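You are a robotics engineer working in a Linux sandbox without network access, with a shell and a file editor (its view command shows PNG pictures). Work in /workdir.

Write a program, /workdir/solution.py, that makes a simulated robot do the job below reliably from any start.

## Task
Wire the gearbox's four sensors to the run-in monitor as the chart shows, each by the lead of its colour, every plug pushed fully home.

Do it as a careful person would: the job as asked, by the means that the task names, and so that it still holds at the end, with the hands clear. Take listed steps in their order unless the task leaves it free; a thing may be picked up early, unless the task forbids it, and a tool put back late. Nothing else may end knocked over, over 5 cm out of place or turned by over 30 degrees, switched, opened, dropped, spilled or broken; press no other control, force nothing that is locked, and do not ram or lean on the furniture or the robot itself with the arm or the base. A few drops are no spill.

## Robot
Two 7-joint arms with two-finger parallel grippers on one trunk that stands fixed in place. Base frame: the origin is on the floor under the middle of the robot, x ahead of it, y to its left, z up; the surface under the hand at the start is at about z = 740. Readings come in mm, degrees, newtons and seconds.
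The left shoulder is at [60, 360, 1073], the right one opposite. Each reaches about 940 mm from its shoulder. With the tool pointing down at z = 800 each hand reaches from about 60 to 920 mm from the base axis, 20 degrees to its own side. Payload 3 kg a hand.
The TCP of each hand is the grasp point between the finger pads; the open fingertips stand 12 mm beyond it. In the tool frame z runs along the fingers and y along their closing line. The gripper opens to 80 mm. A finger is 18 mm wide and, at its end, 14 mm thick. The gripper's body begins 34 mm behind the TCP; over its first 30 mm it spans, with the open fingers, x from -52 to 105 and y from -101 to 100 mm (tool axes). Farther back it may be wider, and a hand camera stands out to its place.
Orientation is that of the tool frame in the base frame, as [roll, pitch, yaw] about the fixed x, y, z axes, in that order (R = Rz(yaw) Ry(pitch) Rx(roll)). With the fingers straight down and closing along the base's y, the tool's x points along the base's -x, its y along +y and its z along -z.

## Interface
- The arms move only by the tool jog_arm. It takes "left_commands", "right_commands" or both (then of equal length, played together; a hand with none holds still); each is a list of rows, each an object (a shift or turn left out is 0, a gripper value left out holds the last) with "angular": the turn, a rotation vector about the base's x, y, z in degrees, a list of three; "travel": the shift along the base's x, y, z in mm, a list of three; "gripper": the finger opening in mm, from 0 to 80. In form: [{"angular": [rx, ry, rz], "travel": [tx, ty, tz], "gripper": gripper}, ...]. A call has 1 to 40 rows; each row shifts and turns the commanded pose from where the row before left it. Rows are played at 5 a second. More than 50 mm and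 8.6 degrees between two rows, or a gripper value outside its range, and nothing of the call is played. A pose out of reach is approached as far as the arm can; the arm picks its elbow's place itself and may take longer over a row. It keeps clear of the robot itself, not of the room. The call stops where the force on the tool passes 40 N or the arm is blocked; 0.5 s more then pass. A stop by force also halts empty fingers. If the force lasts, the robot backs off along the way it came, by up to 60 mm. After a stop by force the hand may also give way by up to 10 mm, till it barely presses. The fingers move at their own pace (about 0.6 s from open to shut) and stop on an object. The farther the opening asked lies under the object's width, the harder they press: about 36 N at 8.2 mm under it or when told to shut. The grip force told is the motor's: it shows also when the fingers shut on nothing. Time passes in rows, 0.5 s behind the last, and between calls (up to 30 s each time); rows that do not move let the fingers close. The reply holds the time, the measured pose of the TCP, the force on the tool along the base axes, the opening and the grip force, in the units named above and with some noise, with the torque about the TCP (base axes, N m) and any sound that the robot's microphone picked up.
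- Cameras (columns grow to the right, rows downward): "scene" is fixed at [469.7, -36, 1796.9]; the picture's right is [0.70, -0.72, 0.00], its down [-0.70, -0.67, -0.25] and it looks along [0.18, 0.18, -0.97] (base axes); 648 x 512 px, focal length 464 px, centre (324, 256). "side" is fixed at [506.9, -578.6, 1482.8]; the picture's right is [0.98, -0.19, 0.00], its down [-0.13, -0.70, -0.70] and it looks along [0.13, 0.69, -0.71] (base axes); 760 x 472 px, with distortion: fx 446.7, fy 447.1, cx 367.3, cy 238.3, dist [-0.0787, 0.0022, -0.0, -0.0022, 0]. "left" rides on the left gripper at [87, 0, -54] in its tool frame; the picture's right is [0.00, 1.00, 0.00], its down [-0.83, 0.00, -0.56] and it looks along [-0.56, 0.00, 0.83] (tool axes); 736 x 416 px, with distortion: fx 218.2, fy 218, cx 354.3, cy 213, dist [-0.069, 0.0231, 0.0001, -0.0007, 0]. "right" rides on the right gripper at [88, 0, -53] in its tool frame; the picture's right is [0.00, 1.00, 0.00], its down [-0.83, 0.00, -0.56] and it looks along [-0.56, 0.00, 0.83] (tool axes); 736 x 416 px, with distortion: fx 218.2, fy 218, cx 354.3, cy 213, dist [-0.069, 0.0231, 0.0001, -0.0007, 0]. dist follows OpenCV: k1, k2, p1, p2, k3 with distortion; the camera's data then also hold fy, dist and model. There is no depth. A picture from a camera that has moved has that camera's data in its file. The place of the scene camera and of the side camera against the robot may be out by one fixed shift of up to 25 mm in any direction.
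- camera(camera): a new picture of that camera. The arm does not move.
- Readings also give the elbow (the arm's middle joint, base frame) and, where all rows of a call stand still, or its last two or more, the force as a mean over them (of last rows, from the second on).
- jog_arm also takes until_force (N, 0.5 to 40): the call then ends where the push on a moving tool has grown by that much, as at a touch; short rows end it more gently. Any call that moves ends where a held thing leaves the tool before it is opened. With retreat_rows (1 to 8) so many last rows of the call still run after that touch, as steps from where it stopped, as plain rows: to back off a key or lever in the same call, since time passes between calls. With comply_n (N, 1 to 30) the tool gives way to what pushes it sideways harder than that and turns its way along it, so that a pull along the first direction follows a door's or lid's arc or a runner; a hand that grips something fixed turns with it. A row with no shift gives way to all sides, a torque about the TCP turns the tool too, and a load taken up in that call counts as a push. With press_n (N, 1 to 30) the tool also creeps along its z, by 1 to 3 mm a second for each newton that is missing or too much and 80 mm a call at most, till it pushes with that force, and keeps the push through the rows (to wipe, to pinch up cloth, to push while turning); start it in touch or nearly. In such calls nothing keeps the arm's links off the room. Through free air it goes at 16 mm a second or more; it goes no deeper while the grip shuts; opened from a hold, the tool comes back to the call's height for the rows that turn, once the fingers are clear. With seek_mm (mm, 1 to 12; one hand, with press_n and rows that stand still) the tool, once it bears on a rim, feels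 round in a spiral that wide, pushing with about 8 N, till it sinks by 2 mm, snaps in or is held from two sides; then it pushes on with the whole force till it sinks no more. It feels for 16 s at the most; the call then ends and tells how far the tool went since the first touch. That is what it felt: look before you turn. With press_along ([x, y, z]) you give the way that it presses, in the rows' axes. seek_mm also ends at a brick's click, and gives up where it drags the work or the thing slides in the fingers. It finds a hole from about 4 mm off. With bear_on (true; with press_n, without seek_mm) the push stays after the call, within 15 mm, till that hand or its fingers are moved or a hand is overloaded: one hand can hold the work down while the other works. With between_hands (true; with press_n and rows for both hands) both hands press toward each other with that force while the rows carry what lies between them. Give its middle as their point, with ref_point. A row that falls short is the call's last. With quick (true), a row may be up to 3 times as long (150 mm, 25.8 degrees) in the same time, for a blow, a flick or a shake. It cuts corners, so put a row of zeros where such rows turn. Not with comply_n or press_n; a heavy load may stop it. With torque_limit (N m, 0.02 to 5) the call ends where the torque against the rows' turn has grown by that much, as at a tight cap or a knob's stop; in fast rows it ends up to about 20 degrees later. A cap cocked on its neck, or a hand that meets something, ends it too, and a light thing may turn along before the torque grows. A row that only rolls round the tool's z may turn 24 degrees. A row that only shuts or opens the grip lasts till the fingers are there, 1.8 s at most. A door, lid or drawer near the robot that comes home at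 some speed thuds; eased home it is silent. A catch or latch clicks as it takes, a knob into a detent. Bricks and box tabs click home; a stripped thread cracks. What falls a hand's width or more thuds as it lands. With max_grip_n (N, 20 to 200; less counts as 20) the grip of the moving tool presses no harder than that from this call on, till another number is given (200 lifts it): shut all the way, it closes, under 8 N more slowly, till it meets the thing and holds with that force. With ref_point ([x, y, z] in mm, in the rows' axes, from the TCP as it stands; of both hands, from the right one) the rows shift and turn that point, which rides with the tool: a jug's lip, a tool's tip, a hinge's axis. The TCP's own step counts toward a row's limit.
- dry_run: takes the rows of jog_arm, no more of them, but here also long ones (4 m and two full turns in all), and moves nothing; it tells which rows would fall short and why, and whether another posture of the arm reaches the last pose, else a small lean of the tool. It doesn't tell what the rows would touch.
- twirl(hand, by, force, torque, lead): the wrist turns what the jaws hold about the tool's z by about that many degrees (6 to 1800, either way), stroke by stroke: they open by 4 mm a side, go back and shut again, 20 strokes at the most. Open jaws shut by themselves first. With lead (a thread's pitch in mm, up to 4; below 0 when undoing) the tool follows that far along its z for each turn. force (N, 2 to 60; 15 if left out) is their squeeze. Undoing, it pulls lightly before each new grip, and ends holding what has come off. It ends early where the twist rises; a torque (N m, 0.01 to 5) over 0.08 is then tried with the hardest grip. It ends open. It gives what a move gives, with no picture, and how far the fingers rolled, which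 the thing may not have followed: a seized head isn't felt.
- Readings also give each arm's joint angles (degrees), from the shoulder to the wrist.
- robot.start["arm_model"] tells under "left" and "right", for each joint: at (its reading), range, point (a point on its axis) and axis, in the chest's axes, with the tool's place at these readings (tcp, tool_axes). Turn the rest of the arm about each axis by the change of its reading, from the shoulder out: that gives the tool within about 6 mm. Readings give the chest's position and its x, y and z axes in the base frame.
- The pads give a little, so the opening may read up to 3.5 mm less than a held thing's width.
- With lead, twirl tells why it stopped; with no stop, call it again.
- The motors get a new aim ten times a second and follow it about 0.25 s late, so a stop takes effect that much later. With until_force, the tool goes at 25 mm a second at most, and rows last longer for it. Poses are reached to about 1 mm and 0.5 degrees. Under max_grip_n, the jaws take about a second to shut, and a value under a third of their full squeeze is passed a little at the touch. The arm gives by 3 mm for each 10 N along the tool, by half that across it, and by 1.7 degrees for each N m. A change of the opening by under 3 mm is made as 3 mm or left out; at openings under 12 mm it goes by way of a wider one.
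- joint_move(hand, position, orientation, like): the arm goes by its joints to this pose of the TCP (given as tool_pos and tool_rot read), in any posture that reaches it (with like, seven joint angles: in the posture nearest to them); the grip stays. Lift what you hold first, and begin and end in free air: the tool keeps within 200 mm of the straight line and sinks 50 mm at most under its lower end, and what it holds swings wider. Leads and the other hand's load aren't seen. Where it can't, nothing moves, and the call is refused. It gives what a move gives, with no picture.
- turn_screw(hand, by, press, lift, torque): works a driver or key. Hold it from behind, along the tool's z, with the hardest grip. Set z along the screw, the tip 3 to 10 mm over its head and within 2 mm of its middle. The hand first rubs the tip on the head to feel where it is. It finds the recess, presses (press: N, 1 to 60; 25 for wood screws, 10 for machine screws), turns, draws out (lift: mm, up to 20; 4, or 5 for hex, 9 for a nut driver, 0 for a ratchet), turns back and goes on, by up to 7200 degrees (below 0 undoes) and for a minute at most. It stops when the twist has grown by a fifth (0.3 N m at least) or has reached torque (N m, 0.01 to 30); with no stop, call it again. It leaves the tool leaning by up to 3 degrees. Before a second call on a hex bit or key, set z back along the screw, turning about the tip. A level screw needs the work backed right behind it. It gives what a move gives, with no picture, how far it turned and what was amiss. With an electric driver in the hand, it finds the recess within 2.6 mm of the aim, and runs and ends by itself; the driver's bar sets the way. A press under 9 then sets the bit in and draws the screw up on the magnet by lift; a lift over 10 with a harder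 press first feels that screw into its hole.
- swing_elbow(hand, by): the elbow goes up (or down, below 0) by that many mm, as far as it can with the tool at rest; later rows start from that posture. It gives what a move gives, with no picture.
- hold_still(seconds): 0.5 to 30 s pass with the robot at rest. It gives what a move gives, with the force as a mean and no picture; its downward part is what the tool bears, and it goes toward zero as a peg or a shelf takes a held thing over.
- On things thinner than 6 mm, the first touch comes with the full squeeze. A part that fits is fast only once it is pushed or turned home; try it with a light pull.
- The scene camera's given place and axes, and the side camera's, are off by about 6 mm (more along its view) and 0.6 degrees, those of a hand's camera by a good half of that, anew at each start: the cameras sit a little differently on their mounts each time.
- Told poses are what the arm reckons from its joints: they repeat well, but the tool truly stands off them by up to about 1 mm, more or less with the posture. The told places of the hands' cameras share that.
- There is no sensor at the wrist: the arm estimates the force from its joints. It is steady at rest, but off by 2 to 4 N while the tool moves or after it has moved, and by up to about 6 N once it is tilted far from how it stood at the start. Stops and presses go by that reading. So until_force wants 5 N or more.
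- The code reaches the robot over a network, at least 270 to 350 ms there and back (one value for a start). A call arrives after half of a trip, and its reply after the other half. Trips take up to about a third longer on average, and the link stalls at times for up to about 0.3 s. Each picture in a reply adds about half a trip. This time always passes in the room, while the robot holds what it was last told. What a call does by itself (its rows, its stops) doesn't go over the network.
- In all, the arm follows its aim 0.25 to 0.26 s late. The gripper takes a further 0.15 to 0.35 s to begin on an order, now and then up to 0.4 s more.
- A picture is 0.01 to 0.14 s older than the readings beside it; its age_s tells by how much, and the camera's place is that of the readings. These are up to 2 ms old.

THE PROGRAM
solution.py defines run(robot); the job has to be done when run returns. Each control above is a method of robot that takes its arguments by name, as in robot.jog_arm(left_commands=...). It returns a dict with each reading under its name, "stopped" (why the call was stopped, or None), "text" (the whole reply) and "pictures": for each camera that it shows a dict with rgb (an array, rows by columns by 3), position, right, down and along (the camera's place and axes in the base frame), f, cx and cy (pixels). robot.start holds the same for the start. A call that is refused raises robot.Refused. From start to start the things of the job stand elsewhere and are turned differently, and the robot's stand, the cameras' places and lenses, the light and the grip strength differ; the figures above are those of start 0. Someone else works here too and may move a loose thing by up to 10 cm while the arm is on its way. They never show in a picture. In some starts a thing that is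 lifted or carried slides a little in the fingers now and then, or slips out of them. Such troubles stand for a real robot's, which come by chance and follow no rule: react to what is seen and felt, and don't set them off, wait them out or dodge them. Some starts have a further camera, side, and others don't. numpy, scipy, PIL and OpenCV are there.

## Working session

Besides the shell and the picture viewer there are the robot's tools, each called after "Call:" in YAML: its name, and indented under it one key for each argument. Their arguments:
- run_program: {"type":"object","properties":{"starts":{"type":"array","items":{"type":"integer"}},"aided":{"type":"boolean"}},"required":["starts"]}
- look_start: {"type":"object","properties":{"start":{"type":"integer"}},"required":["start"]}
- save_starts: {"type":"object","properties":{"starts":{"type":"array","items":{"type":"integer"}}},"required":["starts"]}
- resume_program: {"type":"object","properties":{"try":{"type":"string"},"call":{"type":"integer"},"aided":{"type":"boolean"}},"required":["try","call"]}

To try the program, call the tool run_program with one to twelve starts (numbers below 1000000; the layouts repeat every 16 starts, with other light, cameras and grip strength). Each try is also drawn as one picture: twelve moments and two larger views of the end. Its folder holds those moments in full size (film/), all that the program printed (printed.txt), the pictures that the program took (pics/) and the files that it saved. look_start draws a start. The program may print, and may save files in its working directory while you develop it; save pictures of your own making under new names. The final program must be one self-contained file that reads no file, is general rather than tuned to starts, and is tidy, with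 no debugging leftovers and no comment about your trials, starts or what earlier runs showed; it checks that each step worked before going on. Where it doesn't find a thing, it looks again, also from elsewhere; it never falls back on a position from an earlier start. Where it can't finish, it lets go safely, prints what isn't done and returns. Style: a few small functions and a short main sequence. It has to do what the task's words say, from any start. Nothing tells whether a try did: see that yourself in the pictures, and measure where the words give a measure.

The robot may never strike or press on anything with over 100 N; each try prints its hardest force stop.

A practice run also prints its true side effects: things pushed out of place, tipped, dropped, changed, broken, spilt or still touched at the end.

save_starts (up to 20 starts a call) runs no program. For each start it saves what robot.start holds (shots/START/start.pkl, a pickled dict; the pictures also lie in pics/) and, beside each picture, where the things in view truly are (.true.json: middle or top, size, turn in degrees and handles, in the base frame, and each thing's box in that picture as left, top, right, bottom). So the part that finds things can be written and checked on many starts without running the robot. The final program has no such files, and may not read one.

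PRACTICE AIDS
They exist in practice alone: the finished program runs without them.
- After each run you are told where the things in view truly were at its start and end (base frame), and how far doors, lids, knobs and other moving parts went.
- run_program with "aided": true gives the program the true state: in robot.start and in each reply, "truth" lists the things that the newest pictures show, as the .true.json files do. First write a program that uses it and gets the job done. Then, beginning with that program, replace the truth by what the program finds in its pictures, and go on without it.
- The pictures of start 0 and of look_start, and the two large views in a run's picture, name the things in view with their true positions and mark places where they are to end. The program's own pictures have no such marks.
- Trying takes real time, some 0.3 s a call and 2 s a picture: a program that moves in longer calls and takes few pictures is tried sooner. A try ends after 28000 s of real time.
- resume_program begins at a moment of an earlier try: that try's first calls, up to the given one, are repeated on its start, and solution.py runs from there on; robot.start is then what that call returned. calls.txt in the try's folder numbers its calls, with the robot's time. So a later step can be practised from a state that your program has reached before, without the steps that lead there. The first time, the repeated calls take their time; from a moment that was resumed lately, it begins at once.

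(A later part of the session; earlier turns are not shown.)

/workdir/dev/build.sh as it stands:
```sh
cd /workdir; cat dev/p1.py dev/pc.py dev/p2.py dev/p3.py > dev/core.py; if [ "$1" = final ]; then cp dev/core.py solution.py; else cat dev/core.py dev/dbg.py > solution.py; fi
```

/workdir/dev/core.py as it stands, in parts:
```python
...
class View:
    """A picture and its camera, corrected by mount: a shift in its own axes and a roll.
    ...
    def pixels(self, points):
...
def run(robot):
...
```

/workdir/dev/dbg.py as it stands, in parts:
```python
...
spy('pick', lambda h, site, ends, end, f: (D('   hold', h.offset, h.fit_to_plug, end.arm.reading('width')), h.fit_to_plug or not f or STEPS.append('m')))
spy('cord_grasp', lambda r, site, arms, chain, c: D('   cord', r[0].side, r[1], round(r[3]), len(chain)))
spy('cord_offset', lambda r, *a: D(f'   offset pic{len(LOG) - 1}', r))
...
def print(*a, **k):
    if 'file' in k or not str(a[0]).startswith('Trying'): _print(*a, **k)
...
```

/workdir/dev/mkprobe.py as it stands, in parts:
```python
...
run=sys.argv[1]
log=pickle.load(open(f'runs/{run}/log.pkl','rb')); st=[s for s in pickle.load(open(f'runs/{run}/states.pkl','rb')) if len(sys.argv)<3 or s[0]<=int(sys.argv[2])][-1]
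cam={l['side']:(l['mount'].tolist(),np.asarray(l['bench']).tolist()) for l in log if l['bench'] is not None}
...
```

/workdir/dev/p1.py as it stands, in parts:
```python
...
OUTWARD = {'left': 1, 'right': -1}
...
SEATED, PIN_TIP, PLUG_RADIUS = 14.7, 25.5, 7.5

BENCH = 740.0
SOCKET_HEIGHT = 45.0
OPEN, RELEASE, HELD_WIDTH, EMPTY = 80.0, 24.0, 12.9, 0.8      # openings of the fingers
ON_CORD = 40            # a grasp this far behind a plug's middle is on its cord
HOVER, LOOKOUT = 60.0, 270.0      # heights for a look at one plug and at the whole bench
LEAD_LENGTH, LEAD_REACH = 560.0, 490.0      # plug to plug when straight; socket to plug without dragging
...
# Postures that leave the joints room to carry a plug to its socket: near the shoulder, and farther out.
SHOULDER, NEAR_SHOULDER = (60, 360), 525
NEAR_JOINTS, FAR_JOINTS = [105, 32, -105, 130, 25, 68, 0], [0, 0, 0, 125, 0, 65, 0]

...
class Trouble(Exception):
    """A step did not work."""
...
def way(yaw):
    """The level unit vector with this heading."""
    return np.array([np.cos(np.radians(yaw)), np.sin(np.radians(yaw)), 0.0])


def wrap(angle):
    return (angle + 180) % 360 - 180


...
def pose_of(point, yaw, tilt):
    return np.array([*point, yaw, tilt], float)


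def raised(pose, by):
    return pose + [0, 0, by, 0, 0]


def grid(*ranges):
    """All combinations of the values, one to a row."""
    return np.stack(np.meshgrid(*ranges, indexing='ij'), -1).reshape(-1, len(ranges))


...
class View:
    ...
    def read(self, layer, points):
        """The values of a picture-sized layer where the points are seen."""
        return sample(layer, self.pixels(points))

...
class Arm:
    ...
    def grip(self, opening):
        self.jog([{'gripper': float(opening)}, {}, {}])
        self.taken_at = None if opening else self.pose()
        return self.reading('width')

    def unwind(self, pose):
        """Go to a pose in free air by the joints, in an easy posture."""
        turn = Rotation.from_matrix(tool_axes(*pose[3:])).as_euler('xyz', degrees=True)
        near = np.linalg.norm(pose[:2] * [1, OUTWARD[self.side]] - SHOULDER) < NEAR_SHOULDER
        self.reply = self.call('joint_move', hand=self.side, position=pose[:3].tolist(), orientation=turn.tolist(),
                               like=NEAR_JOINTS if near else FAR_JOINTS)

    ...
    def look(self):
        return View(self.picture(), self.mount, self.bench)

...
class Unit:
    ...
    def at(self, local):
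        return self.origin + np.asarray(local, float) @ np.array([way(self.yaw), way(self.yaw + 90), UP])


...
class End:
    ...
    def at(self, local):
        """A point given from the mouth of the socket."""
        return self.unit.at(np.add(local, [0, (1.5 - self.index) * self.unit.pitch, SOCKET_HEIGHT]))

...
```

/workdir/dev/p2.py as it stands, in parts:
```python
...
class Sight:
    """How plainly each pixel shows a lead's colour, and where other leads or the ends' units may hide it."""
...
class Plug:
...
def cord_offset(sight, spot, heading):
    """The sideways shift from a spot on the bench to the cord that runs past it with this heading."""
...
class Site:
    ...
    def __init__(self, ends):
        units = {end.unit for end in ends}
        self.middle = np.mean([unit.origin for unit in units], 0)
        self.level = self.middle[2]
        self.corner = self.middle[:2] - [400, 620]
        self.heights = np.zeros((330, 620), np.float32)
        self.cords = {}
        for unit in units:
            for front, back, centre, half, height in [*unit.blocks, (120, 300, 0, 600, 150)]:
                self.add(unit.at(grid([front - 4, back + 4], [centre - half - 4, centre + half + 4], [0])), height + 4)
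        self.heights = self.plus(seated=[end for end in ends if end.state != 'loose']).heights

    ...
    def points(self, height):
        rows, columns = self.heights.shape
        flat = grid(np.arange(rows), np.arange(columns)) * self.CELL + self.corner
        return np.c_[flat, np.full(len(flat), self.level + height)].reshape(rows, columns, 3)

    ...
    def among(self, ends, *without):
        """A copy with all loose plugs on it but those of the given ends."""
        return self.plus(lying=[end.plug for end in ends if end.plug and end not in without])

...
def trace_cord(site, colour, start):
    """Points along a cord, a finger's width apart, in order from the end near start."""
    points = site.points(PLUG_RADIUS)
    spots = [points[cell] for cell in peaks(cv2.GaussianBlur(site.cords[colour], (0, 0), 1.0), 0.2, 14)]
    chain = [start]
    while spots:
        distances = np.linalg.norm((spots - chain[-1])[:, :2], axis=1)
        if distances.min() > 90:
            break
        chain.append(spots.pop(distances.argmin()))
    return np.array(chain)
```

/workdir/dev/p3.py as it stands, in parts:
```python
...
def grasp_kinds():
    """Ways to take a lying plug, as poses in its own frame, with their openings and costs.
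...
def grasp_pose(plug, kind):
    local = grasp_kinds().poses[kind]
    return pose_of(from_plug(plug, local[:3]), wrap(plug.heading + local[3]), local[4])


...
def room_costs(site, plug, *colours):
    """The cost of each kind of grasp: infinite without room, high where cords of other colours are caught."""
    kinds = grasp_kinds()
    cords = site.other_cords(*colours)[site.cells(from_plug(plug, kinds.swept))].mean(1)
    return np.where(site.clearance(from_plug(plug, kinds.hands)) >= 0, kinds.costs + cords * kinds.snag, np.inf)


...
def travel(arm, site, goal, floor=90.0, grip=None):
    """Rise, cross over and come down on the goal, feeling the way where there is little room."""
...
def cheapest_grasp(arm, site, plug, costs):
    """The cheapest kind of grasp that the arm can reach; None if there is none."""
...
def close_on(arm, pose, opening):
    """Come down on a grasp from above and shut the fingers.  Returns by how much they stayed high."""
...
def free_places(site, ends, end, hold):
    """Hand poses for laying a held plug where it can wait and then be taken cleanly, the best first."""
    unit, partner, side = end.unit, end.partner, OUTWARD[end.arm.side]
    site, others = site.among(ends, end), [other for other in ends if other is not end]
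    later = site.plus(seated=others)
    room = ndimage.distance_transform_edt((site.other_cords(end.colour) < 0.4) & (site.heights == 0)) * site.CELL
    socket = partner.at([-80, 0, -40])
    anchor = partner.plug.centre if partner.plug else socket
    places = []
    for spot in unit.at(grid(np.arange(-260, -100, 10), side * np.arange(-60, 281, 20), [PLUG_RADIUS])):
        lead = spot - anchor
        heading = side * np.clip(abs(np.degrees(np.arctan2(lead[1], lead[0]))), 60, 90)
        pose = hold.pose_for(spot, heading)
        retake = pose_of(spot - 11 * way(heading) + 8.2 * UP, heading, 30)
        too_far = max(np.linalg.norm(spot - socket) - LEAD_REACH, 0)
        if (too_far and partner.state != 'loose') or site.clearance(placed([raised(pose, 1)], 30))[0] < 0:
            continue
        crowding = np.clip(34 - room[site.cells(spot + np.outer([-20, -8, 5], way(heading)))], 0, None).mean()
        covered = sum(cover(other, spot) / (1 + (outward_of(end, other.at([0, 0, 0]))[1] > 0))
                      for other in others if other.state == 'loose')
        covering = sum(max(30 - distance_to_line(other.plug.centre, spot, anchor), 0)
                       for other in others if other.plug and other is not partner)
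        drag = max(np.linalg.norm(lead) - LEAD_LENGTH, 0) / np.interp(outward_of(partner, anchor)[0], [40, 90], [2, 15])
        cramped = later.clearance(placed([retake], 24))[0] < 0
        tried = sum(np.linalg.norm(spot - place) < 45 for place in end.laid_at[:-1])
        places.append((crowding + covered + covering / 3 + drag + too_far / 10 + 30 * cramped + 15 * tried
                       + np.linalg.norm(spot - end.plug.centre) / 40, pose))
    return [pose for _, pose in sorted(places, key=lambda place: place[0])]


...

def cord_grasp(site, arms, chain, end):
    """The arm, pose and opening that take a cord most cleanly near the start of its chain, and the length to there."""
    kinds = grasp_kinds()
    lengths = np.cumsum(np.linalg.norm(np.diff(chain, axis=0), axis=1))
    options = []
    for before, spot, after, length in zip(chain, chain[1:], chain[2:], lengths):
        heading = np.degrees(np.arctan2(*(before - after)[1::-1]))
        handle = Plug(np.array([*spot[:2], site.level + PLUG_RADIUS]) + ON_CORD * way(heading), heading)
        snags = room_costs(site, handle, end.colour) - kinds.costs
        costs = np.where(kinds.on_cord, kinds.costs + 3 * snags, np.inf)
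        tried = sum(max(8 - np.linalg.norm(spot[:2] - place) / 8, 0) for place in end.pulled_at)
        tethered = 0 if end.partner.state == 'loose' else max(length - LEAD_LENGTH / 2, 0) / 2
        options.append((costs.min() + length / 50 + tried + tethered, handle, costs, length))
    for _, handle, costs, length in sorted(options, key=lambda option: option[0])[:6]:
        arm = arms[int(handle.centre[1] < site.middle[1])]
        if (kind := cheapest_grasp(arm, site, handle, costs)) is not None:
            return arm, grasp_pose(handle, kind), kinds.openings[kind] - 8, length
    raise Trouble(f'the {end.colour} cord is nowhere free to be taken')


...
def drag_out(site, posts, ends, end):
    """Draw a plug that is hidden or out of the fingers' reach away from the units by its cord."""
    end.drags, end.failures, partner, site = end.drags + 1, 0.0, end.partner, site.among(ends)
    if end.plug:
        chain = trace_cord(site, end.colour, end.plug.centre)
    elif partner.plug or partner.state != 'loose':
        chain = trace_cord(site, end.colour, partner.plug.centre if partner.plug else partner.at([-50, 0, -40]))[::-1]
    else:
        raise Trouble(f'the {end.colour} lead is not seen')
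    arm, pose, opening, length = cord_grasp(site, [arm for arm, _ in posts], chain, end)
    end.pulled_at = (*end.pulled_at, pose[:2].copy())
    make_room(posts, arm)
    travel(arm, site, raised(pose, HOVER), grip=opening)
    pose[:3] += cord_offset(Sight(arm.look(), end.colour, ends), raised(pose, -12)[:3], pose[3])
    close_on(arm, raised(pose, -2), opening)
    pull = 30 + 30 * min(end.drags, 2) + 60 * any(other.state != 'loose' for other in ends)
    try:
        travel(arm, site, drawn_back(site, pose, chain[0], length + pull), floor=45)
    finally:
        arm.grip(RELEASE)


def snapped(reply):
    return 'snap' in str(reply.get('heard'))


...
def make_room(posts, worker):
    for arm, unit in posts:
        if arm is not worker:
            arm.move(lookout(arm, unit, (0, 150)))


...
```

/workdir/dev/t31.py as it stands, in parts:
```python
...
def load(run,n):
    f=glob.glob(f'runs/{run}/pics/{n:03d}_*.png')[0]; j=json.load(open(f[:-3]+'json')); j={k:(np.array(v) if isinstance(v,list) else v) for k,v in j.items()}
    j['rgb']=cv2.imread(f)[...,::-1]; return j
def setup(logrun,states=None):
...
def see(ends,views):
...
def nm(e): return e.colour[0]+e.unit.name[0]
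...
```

View /workdir/v/a.png

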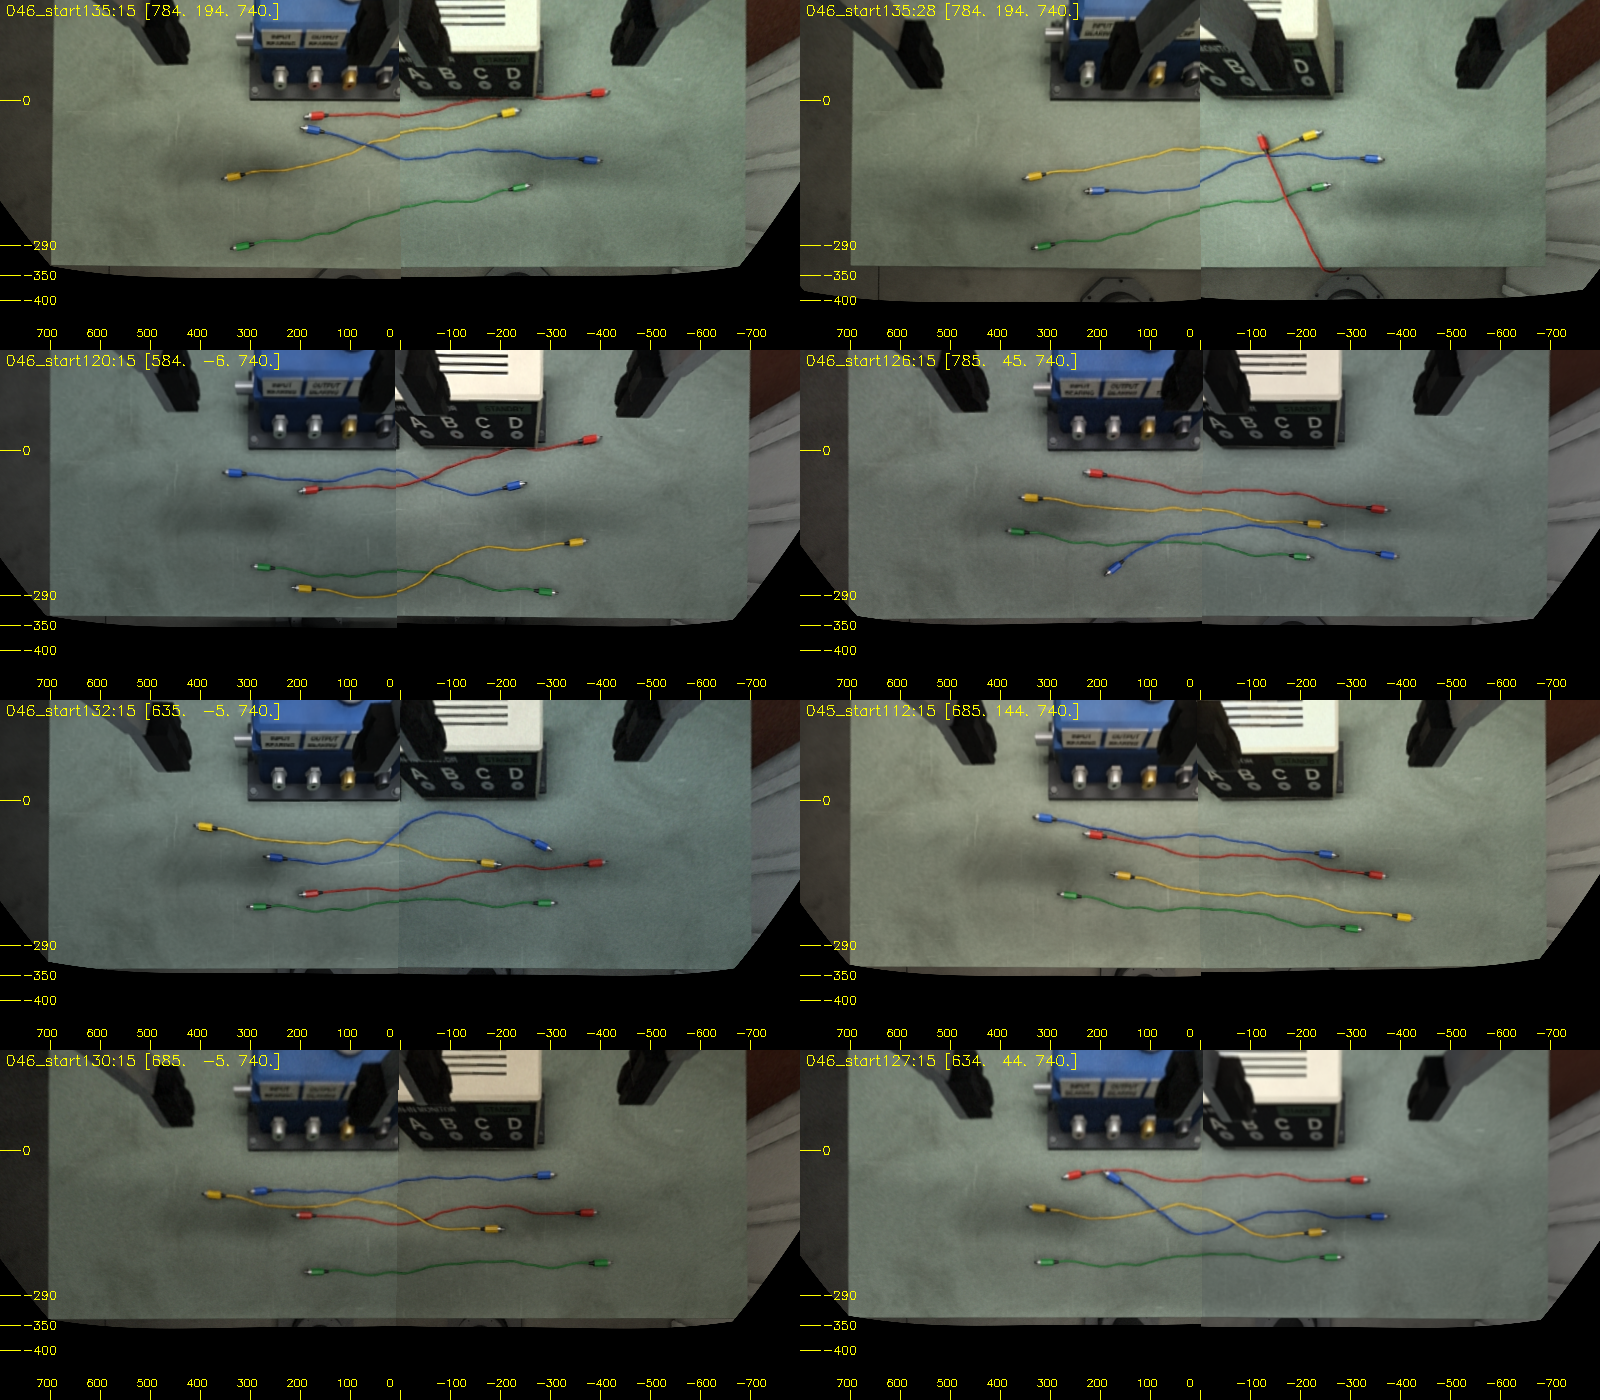

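```bash
cd /workdir; mkdir -p dev/bak2; cp dev/p1.py dev/p2.py dev/p3.py dev/pc.py dev/bak2/; python3 - <<'E'
import re
p=open('dev/p1.py').read()
p=p.replace("BENCH = 740.0\n","BENCH, EDGE = 740.0, 335.0      # the bench's height, and how far before the units it ends\n")
p=p.replace("SHOULDER, NEAR_SHOULDER = (60, 360), 525\n","SHOULDER, NEAR_SHOULDER, ARM_REACH = (60, 360), 525, 780\n")
p=p.replace('''    def unwind(self, pose):
''','''    def span(self, points):
        """How far the points are from the shoulder, seen from above."""
        return np.linalg.norm(points[..., :2] * [1, OUTWARD[self.side]] - SHOULDER, axis=-1)

    def unwind(self, pose):
''')
p=p.replace('''        near = np.linalg.norm(pose[:2] * [1, OUTWARD[self.side]] - SHOULDER) < NEAR_SHOULDER
''','')
p=p.replace("like=NEAR_JOINTS if near else FAR_JOINTS)","like=NEAR_JOINTS if self.span(pose) < NEAR_SHOULDER else FAR_JOINTS)")
p=p.replace('''def wrap(angle):''','''def heading_of(vectors):
    return np.degrees(np.arctan2(vectors[..., 1], vectors[..., 0]))


def wrap(angle):''')
open('dev/p1.py','w').write(p)
p=open('dev/p2.py').read()
p=p.replace("self.corner = self.middle[:2] - [400, 620]\n        self.heights = np.zeros((330, 620), np.float32)","self.corner = self.middle[:2] - [EDGE, 620]\n        self.heights = np.zeros((300, 620), np.float32)")
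open('dev/p2.py','w').write(p)
p=open('dev/p3.py').read()
p=p.replace("abs(np.degrees(np.arctan2(lead[1], lead[0])))","abs(heading_of(lead))")
a=p.index('def cord_grasp'); b=p.index('def snapped')
p=p[:a]+'''def cord_grasp(site, arms, chain, lengths, end):
    """The arm, pose and opening that take a cord most cleanly near this end, and the length of cord to there."""
    kinds = grasp_kinds()
    options = []
    for before, spot, after, length in zip(chain, chain[1:], chain[2:], lengths[1:]):
        heading = wrap(2 * heading_of(before - after)) / 2
        handle = Plug(np.array([*spot[:2], site.level + PLUG_RADIUS]) + ON_CORD * way(heading), heading)
        snags = room_costs(site, handle, end.colour) - kinds.costs
        costs = np.where(kinds.on_cord, kinds.costs + 3 * snags, np.inf)
        tried = sum(max(8 - np.linalg.norm(spot[:2] - place) / 8, 0) for place in end.pulled_at)
        tethered = 0 if end.partner.state == 'loose' else max(length - max(LEAD_LENGTH / 2, lengths[0]), 0) / 2
        brink = max(site.middle[0] - spot[0] - (EDGE - 40), 0)
        options.append((costs.min() + length / 50 + tried + tethered + brink, handle, costs, length))
    for _, handle, costs, length in sorted(options, key=lambda option: option[0])[:6]:
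        arm = arms[int(handle.centre[1] < site.middle[1])]
        if (kind := cheapest_grasp(arm, site, handle, costs)) is not None:
            return arm, grasp_pose(handle, kind), kinds.openings[kind] - 8, length
    raise Trouble(f'the {end.colour} cord is nowhere free to be taken')


def swing(moves, toward, length):
    """The heading of a stiff cord of this length, pointing that way from the hand, after each move of the hand."""
    angles = np.radians(heading_of(toward) - heading_of(moves))
    growth = np.exp(np.minimum(np.linalg.norm(moves, axis=1) / length, 20))
    return heading_of(moves) + np.degrees(2 * np.arctan(np.tan(angles / 2) * growth))


def drag_goal(site, arm, end, pose, point, length):
    """Where to take a cord so that the plug beyond the point comes clear, and the other stays where it is safe."""
    spots = site.middle + grid(np.arange(45 - EDGE, -99, 10), OUTWARD[arm.side] * np.arange(-150, 451, 15), [0])
    moves, partner = (spots - pose[:3]) * [1, 1, 0], end.partner
    pull = 30 + 30 * min(end.drags, 2) + 60 * bool(site.seated)

    def astray(toward, length, nearest, farthest):
        before = site.middle[0] - spots[:, 0] - length * np.cos(np.radians(swing(moves, toward, length)))
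        return np.abs(before - np.clip(before, nearest, farthest))

    costs = np.linalg.norm(moves, axis=1) / 10 + 5 * np.maximum(arm.span(spots) - ARM_REACH, 0)
    costs += np.maximum(length + pull - np.linalg.norm(spots - point, axis=1), 0)
    costs += astray(point - pose[:3], length, min(site.middle[0] - point[0] + pull, 200), EDGE - 65)
    if partner.plug:
        tail = partner.plug.centre - pose[:3]
        costs += 2 * astray(tail, np.linalg.norm(tail), 60, EDGE - 30)
    elif partner.state != 'loose':
        costs += np.maximum(np.linalg.norm(spots - partner.at([-80, 0, -40]), axis=1) + length - LEAD_REACH, 0)
    best = costs.argmin()
    turn = wrap(swing(moves, point - pose[:3], length)[best] - heading_of(point - pose[:3]))
    return pose_of([*spots[best, :2], pose[2] + 14], np.clip(pose[3] + turn, -100, 100), pose[4])


def drag_out(site, posts, ends, end):
    """Draw a plug that is hidden, out of the fingers' reach or off the bench into the open by its cord."""
    end.drags, end.failures, partner, site = end.drags + 1, 0.0, end.partner, site.among(ends)
    if end.plug:
        chain = trace_cord(site, end.colour, end.plug.centre)
    elif partner.plug or partner.state != 'loose':
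        chain = trace_cord(site, end.colour, partner.plug.centre if partner.plug else partner.at([-50, 0, -40]))[::-1]
    else:
        raise Trouble(f'the {end.colour} lead is not seen')
    lengths = np.cumsum([0, *np.linalg.norm(np.diff(chain, axis=0), axis=1)])
    if not end.plug:
        lengths += max((LEAD_LENGTH if partner.plug else LEAD_REACH) - lengths[-1], 0)
    arm, pose, opening, length = cord_grasp(site, [arm for arm, _ in posts], chain, lengths, end)
    end.pulled_at = (*end.pulled_at, pose[:2].copy())
    make_room(posts, arm)
    travel(arm, site, raised(pose, HOVER), grip=opening)
    pose[:3] += cord_offset(Sight(arm.look(), end.colour, ends), raised(pose, -12)[:3], pose[3])
    close_on(arm, raised(pose, -2), opening)
    try:
        travel(arm, site, drag_goal(site, arm, end, pose, chain[0], length), floor=45)
    finally:
        arm.grip(RELEASE)


'''+p[b:]
p=p.replace("def drag_goal(site, arm, end, pose, point, length):","def drag_goal(site, arm, end, pose, point, length, pull):")
p=p.replace("    pull = 30 + 30 * min(end.drags, 2) + 60 * bool(site.seated)\n","")
p=p.replace('''    try:
        travel(arm, site, drag_goal(site, arm, end, pose, chain[0], length), floor=45)''','''    pull = 30 + 30 * min(end.drags, 2) + 60 * any(other.state != 'loose' for other in ends)
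    try:
        travel(arm, site, drag_goal(site, arm, end, pose, chain[0], length, pull), floor=45)''')
open('dev/p3.py','w').write(p)
d=open('dev/dbg.py').read()
d=d.replace("lambda r, site, arms, chain, c:","lambda r, site, arms, chain, lengths, c:")
open('dev/dbg.py','w').write(d)
E
sh dev/build.sh; grep -l -- '-> drag' runs/04[0-6]*/detail.txt runs/03[0-9]*/detail.txt | while read f; do echo $f $(grep -c -- '-> drag' $f); done
```

```text
runs/041_start108/detail.txt 2
runs/042_start108/detail.txt 1
runs/043_start108/detail.txt 12
runs/044_start108/detail.txt 3
runs/045_start118/detail.txt 2
runs/045_start121/detail.txt 1
runs/045_start125/detail.txt 1
runs/046_start134/detail.txt 2
runs/046_start135/detail.txt 22
runs/046_start137/detail.txt 1
runs/046_start141/detail.txt 1
runs/030_start87/detail.txt 1
runs/035_start89/detail.txt 1
runs/035_start93/detail.txt 1
runs/039_start108/detail.txt 5
```

```bash
cd /workdir; cat > dev/t33.py <<'E'
import sys,pickle,re,numpy as np,cv2
sys.path.insert(0,'dev')
from t31 import *
import core
# replay of logged drag decisions with the present code, drawn from above
class Fake(Arm):
    def __init__(s,side): s.side=side
    def pose(s): return pose_of([500,300*OUTWARD[s.side],1010],0,0)
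    def reaches(s,*p): return all(s.span(q)<820 and q[3]*OUTWARD[s.side]>-110 and abs(q[3])<150 for q in p[1:])
ims=[]
for a in sys.argv[1:]:
    run,*which=a.split(':')
    txt=open(f'runs/{run}/detail.txt').read()
    drags=[(int(m[1]),m[2]) for m in re.finditer(r'pic(\d+) [^\n]*\n  -> drag (\w\w)',txt)]
    if which: drags=[drags[int(k)] for k in which]
    states={s[0]:s for s in pickle.load(open(f'runs/{run}/states.pkl','rb'))}
    for n,name in drags:
        ends,mounts,log=setup(run); arms=[Fake('left'),Fake('right')]
        for e,d in zip(ends,states[n][2]): e.state,e.drags=d['state'],d['drags']; e.arm=arms[d['side']=='right']
        views=[View(log[n+k]['pic'],log[n+k]['mount']) for k in (0,1)]
        site=see(ends,views); end=[e for e in ends if nm(e)==name][0]; partner=end.partner; site=site.among(ends); end.drags+=1
        xs=np.arange(100,-400,-2.); ys=np.arange(520,-520,-2.)
        pts=(site.middle+grid(xs,ys,[0])).reshape(len(xs),len(ys),3)
        near=np.argmin([np.linalg.norm(pts-v.place,axis=-1) for v in views],0)
        im=np.choose(near[...,None],[cv2.remap(v.rgb,v.pixels(pts).astype(np.float32),None,cv2.INTER_LINEAR) for v in views]).astype(np.uint8)[...,::-1].copy()
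        px=lambda p:(int((520-(p[1]-site.middle[1]))/2),int((100-(p[0]-site.middle[0]))/2))
        try:
            if end.plug: chain=trace_cord(site,end.colour,end.plug.centre)
            else: chain=trace_cord(site,end.colour,partner.plug.centre if partner.plug else partner.at([-50,0,-40]))[::-1]
            lengths=np.cumsum([0,*np.linalg.norm(np.diff(chain,axis=0),axis=1)]); total=lengths[-1]
            if not end.plug: lengths+=max((LEAD_LENGTH if partner.plug else LEAD_REACH)-lengths[-1],0)
            arm,pose,opening,length=cord_grasp(site,arms,chain,lengths,end)
            pull=30+30*min(end.drags,2)+60*any(o.state!='loose' for o in ends)
            goal=drag_goal(site,arm,end,pose,chain[0],length,pull)
            for c in chain: cv2.circle(im,px(c),1,(255,255,255),-1)
            cv2.circle(im,px(chain[0]),7,(255,0,255),1)
            cv2.arrowedLine(im,px(pose),px(goal),(255,255,0),1)
            for q in (pose,goal): cv2.line(im,px(q[:3]-12*way(q[3])),px(q[:3]+12*way(q[3])),(0,0,0),2)
            print(run[-8:],n,name,'seen' if end.plug else 'hidden',partner.state,'total',round(total),'length',round(length),'pull',pull,arm.side,pose-[*site.middle,0,0],goal-[*site.middle,0,0])
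        except Trouble as t: print(run,n,t)
        cv2.putText(im,f'{run[-8:]}:{n} {name}',(5,15),0,.5,(0,255,255)); ims.append(im)
ims+=[ims[0]*0]*(-len(ims)%3)
cv2.imwrite('v/a.png',np.vstack([np.hstack(ims[i:i+3]) for i in range(0,len(ims),3)]))
E
python3 dev/t33.py 046_start135:0:1:2:4:5:6:7:8 045_start118 045_start121 045_start125 046_start134 046_start137 046_start141 041_start108 042_start108 044_start108
```

```text
start135 18 rg seen loose total 627 length 544 pull 60 right [  -1.  -314.    15.2   99.5   20. ] [-290.  -450.    29.2   73.2   20. ]
start135 21 rg seen loose total 651 length 316 pull 90 right [ -83.  -252.    15.2   47.7   20. ] [-290.  -150.    29.2    7.6   20. ]
start135 28 rg hidden loose total 341 length 305 pull 90 right [-291.  -222.    15.2   20.2   20. ] [-290.    90.    29.2   43.5   20. ]
start135 40 rg hidden loose total 206 length 414 pull 90 right [-275.  -106.    15.2   -2.9   20. ] [-100.  -450.    29.2  -35.9   20. ]
start135 103 rg hidden in total 371 length 186 pull 150 right [-291.  -136.    15.2   21.    20. ] [-100.  -420.    29.2  -56.4   20. ]
start135 108 rg hidden in total 387 length 191 pull 150 right [-293.  -140.    15.2   20.6   20. ] [-100.  -450.    29.2  -66.8   20. ]
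start135 113 rg hidden in total 313 length 191 pull 150 right [-295.   -98.    15.2    0.    20. ] [-130.  -390.    29.2  -55.2   20. ]Traceback (most recent call last):
  File "/workdir/dev/t33.py", line 31, in <module>
    if not end.plug: lengths+=max((LEAD_LENGTH if partner.plug else LEAD_REACH)-lengths[-1],0)
                     ^^^^^^^^^^^^^^^^^^^^^^^^^^^^^^^^^^^^^^^^^^^^^^^^^^^^^^^^^^^^^^^^^^^^^^^^^
numpy._core._exceptions._UFuncOutputCastingError: Cannot cast ufunc 'add' output from dtype('float64') to dtype('int64') with casting rule 'same_kind'
```

View /workdir/v/a.png

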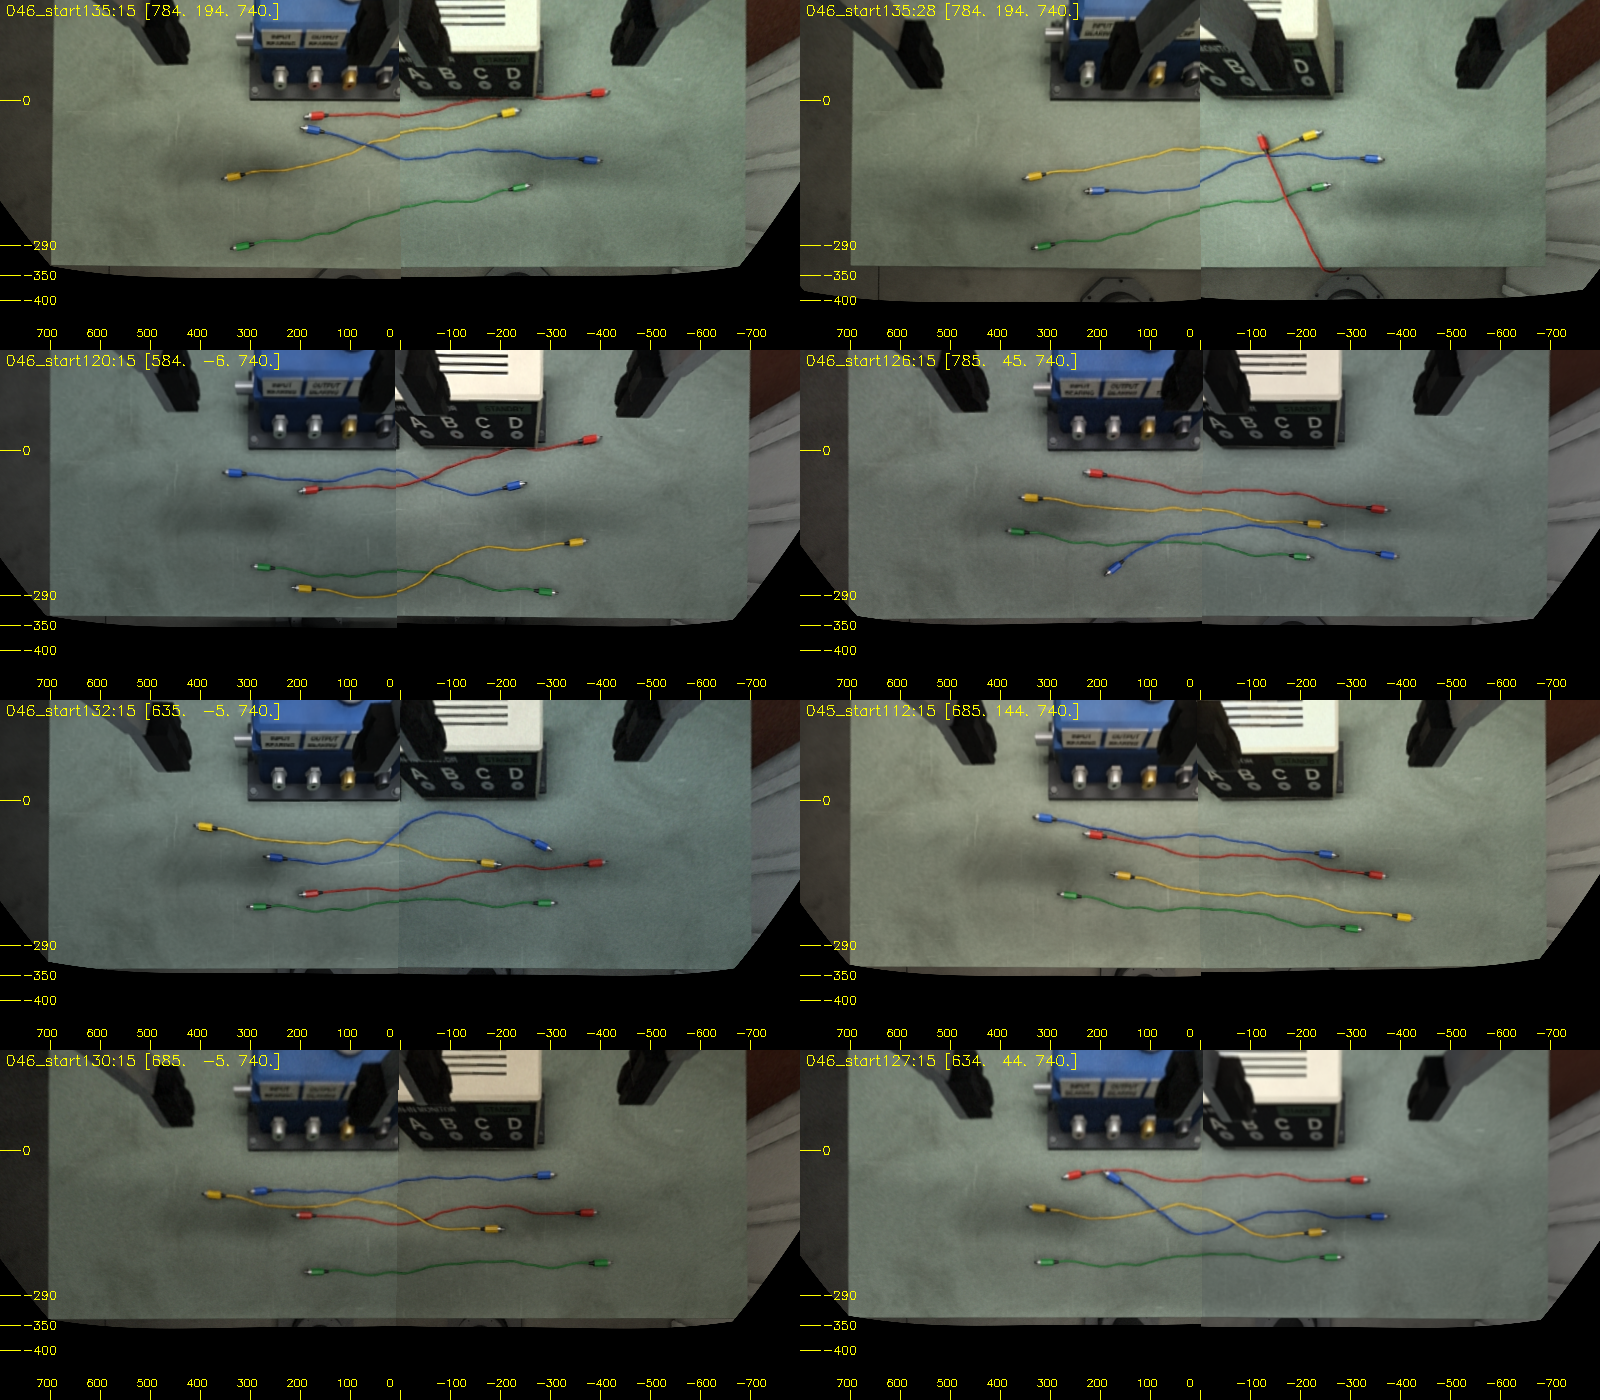

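```bash
cd /workdir; python3 - <<'E'
p=open('dev/p3.py').read()
p=p.replace("np.cumsum([0, *np.linalg","np.cumsum([0.0, *np.linalg")
p=p.replace("return np.abs(before - np.clip(before, nearest, farthest))","return np.maximum(nearest - before, 0) + 3 * np.maximum(before - farthest, 0)")
p=p.replace("costs += 2 * astray(tail","costs += astray(tail")
open('dev/p3.py','w').write(p)
p=open('dev/p2.py').read()
p=p.replace('''    chain = [start]
    while spots:''','''    chain, spots = [start], [spot for spot in spots if np.linalg.norm((spot - start)[:2]) > 22]
    while spots:''')
open('dev/p2.py','w').write(p)
E
sed -i 's/np.cumsum(\[0,\*/np.cumsum([0.,*/' dev/t33.py; sh dev/build.sh; python3 dev/t33.py 046_start135:0:1:2:4:5:6:7:8 045_start118 045_start121 045_start125 046_start134 046_start137 046_start141 041_start108 042_start108 044_start108
```

```text
start135 18 rg seen loose total 580 length 497 pull 60 right [  -1.  -314.    15.2   99.5   20. ] [-290.  -450.    29.2   71.2   20. ]
start135 21 rg seen loose total 586 length 251 pull 90 right [ -83.  -252.    15.2   47.7   20. ] [-290.  -135.    29.2   -3.1   20. ]
start135 28 rg hidden loose total 312 length 335 pull 90 right [-291.  -222.    15.2   20.2   20. ] [-240.    60.    29.2   35.5   20. ]
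start135 40 rg hidden loose total 201 length 420 pull 90 right [-275.  -106.    15.2   -2.9   20. ] [-100.  -450.    29.2  -35.6   20. ]
start135 103 rg hidden in total 335 length 222 pull 150 right [-291.  -136.    15.2   21.    20. ] [-100.  -450.    29.2  -53.8   20. ]
start135 108 rg hidden in total 387 length 191 pull 150 right [-293.  -140.    15.2   20.6   20. ] [-100.  -450.    29.2  -66.8   20. ]
start135 113 rg hidden in total 279 length 225 pull 150 right [-295.   -98.    15.2    0.    20. ] [-110.  -420.    29.2  -53.4   20. ]
046_start135 128 the red cord is nowhere free to be taken
start118 15 gm seen loose total 576 length 266 pull 60 left [-75.   78.   15.2 -33.7  20. ] [-230.   180.    29.2  -12.2   20. ]
start118 36 rm seen loose total 593 length 124 pull 120 right [ -85.  -180.    15.7  -40.6   30. ] [-250.  -135.    29.7  -10.2   30. ]
start121 15 rm seen loose total 592 length 321 pull 60 left [-37.   40.   15.2 -13.6  20. ] [-270.   105.    29.2   19.9   20. ]
start125 15 bm seen loose total 625 length 564 pull 60 left [  3.  344.   15.2 -98.1  20. ] [-290.   450.    29.2  -71.3   20. ]
start134 15 gm seen loose total 586 length 268 pull 60 left [-77.   80.   15.2 -35.3  20. ] [-240.   165.    29.2  -11.5   20. ]
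start134 36 rm seen loose total 578 length 146 pull 120 right [ -87.  -156.    15.2  -24.7   20. ] [-260.  -120.    29.2    6.1   20. ]
start137 15 rm seen loose total 590 length 317 pull 60 right [-35.   34.   15.2  -7.6  20. ] [-260.   120.    29.2   24.3   20. ]
start141 15 bm seen loose total 595 length 551 pull 60 left [  7.  358.   15.2 -81.9  20. ] [-290.   450.    29.2  -53.8   20. ]
start108 0 rm seen loose total 584 length 479 pull 120 left [-229.   170.    15.2   74.1   20. ] [-290.   450.    29.2   64.7   20. ]
start108 5 rm seen loose total 593 length 506 pull 150 left [-239.   202.    15.2   62.1   20. ] [-290.   450.    29.2   54.3   20. ]
start108 0 rm seen in total 549 length 162 pull 120 right [-121.   -52.    15.2  -45.    20. ] [-280.   -15.    29.2  -24.1   20. ]
start108 0 rg seen in total 545 length 126 pull 120 left [-91.  124.   15.7  38.7  30. ] [-250.    75.    29.7   12.8   30. ]
start108 5 rg seen in total 543 length 120 pull 150 left [-89.  130.   15.7  32.3  30. ] [-280.   105.    29.7   -2.6   30. ]
start108 10 rg seen in total 544 length 202 pull 150 left [-175.    92.    15.2  110.7   20. ] [-290.  -120.    29.2  100.    20. ]
```

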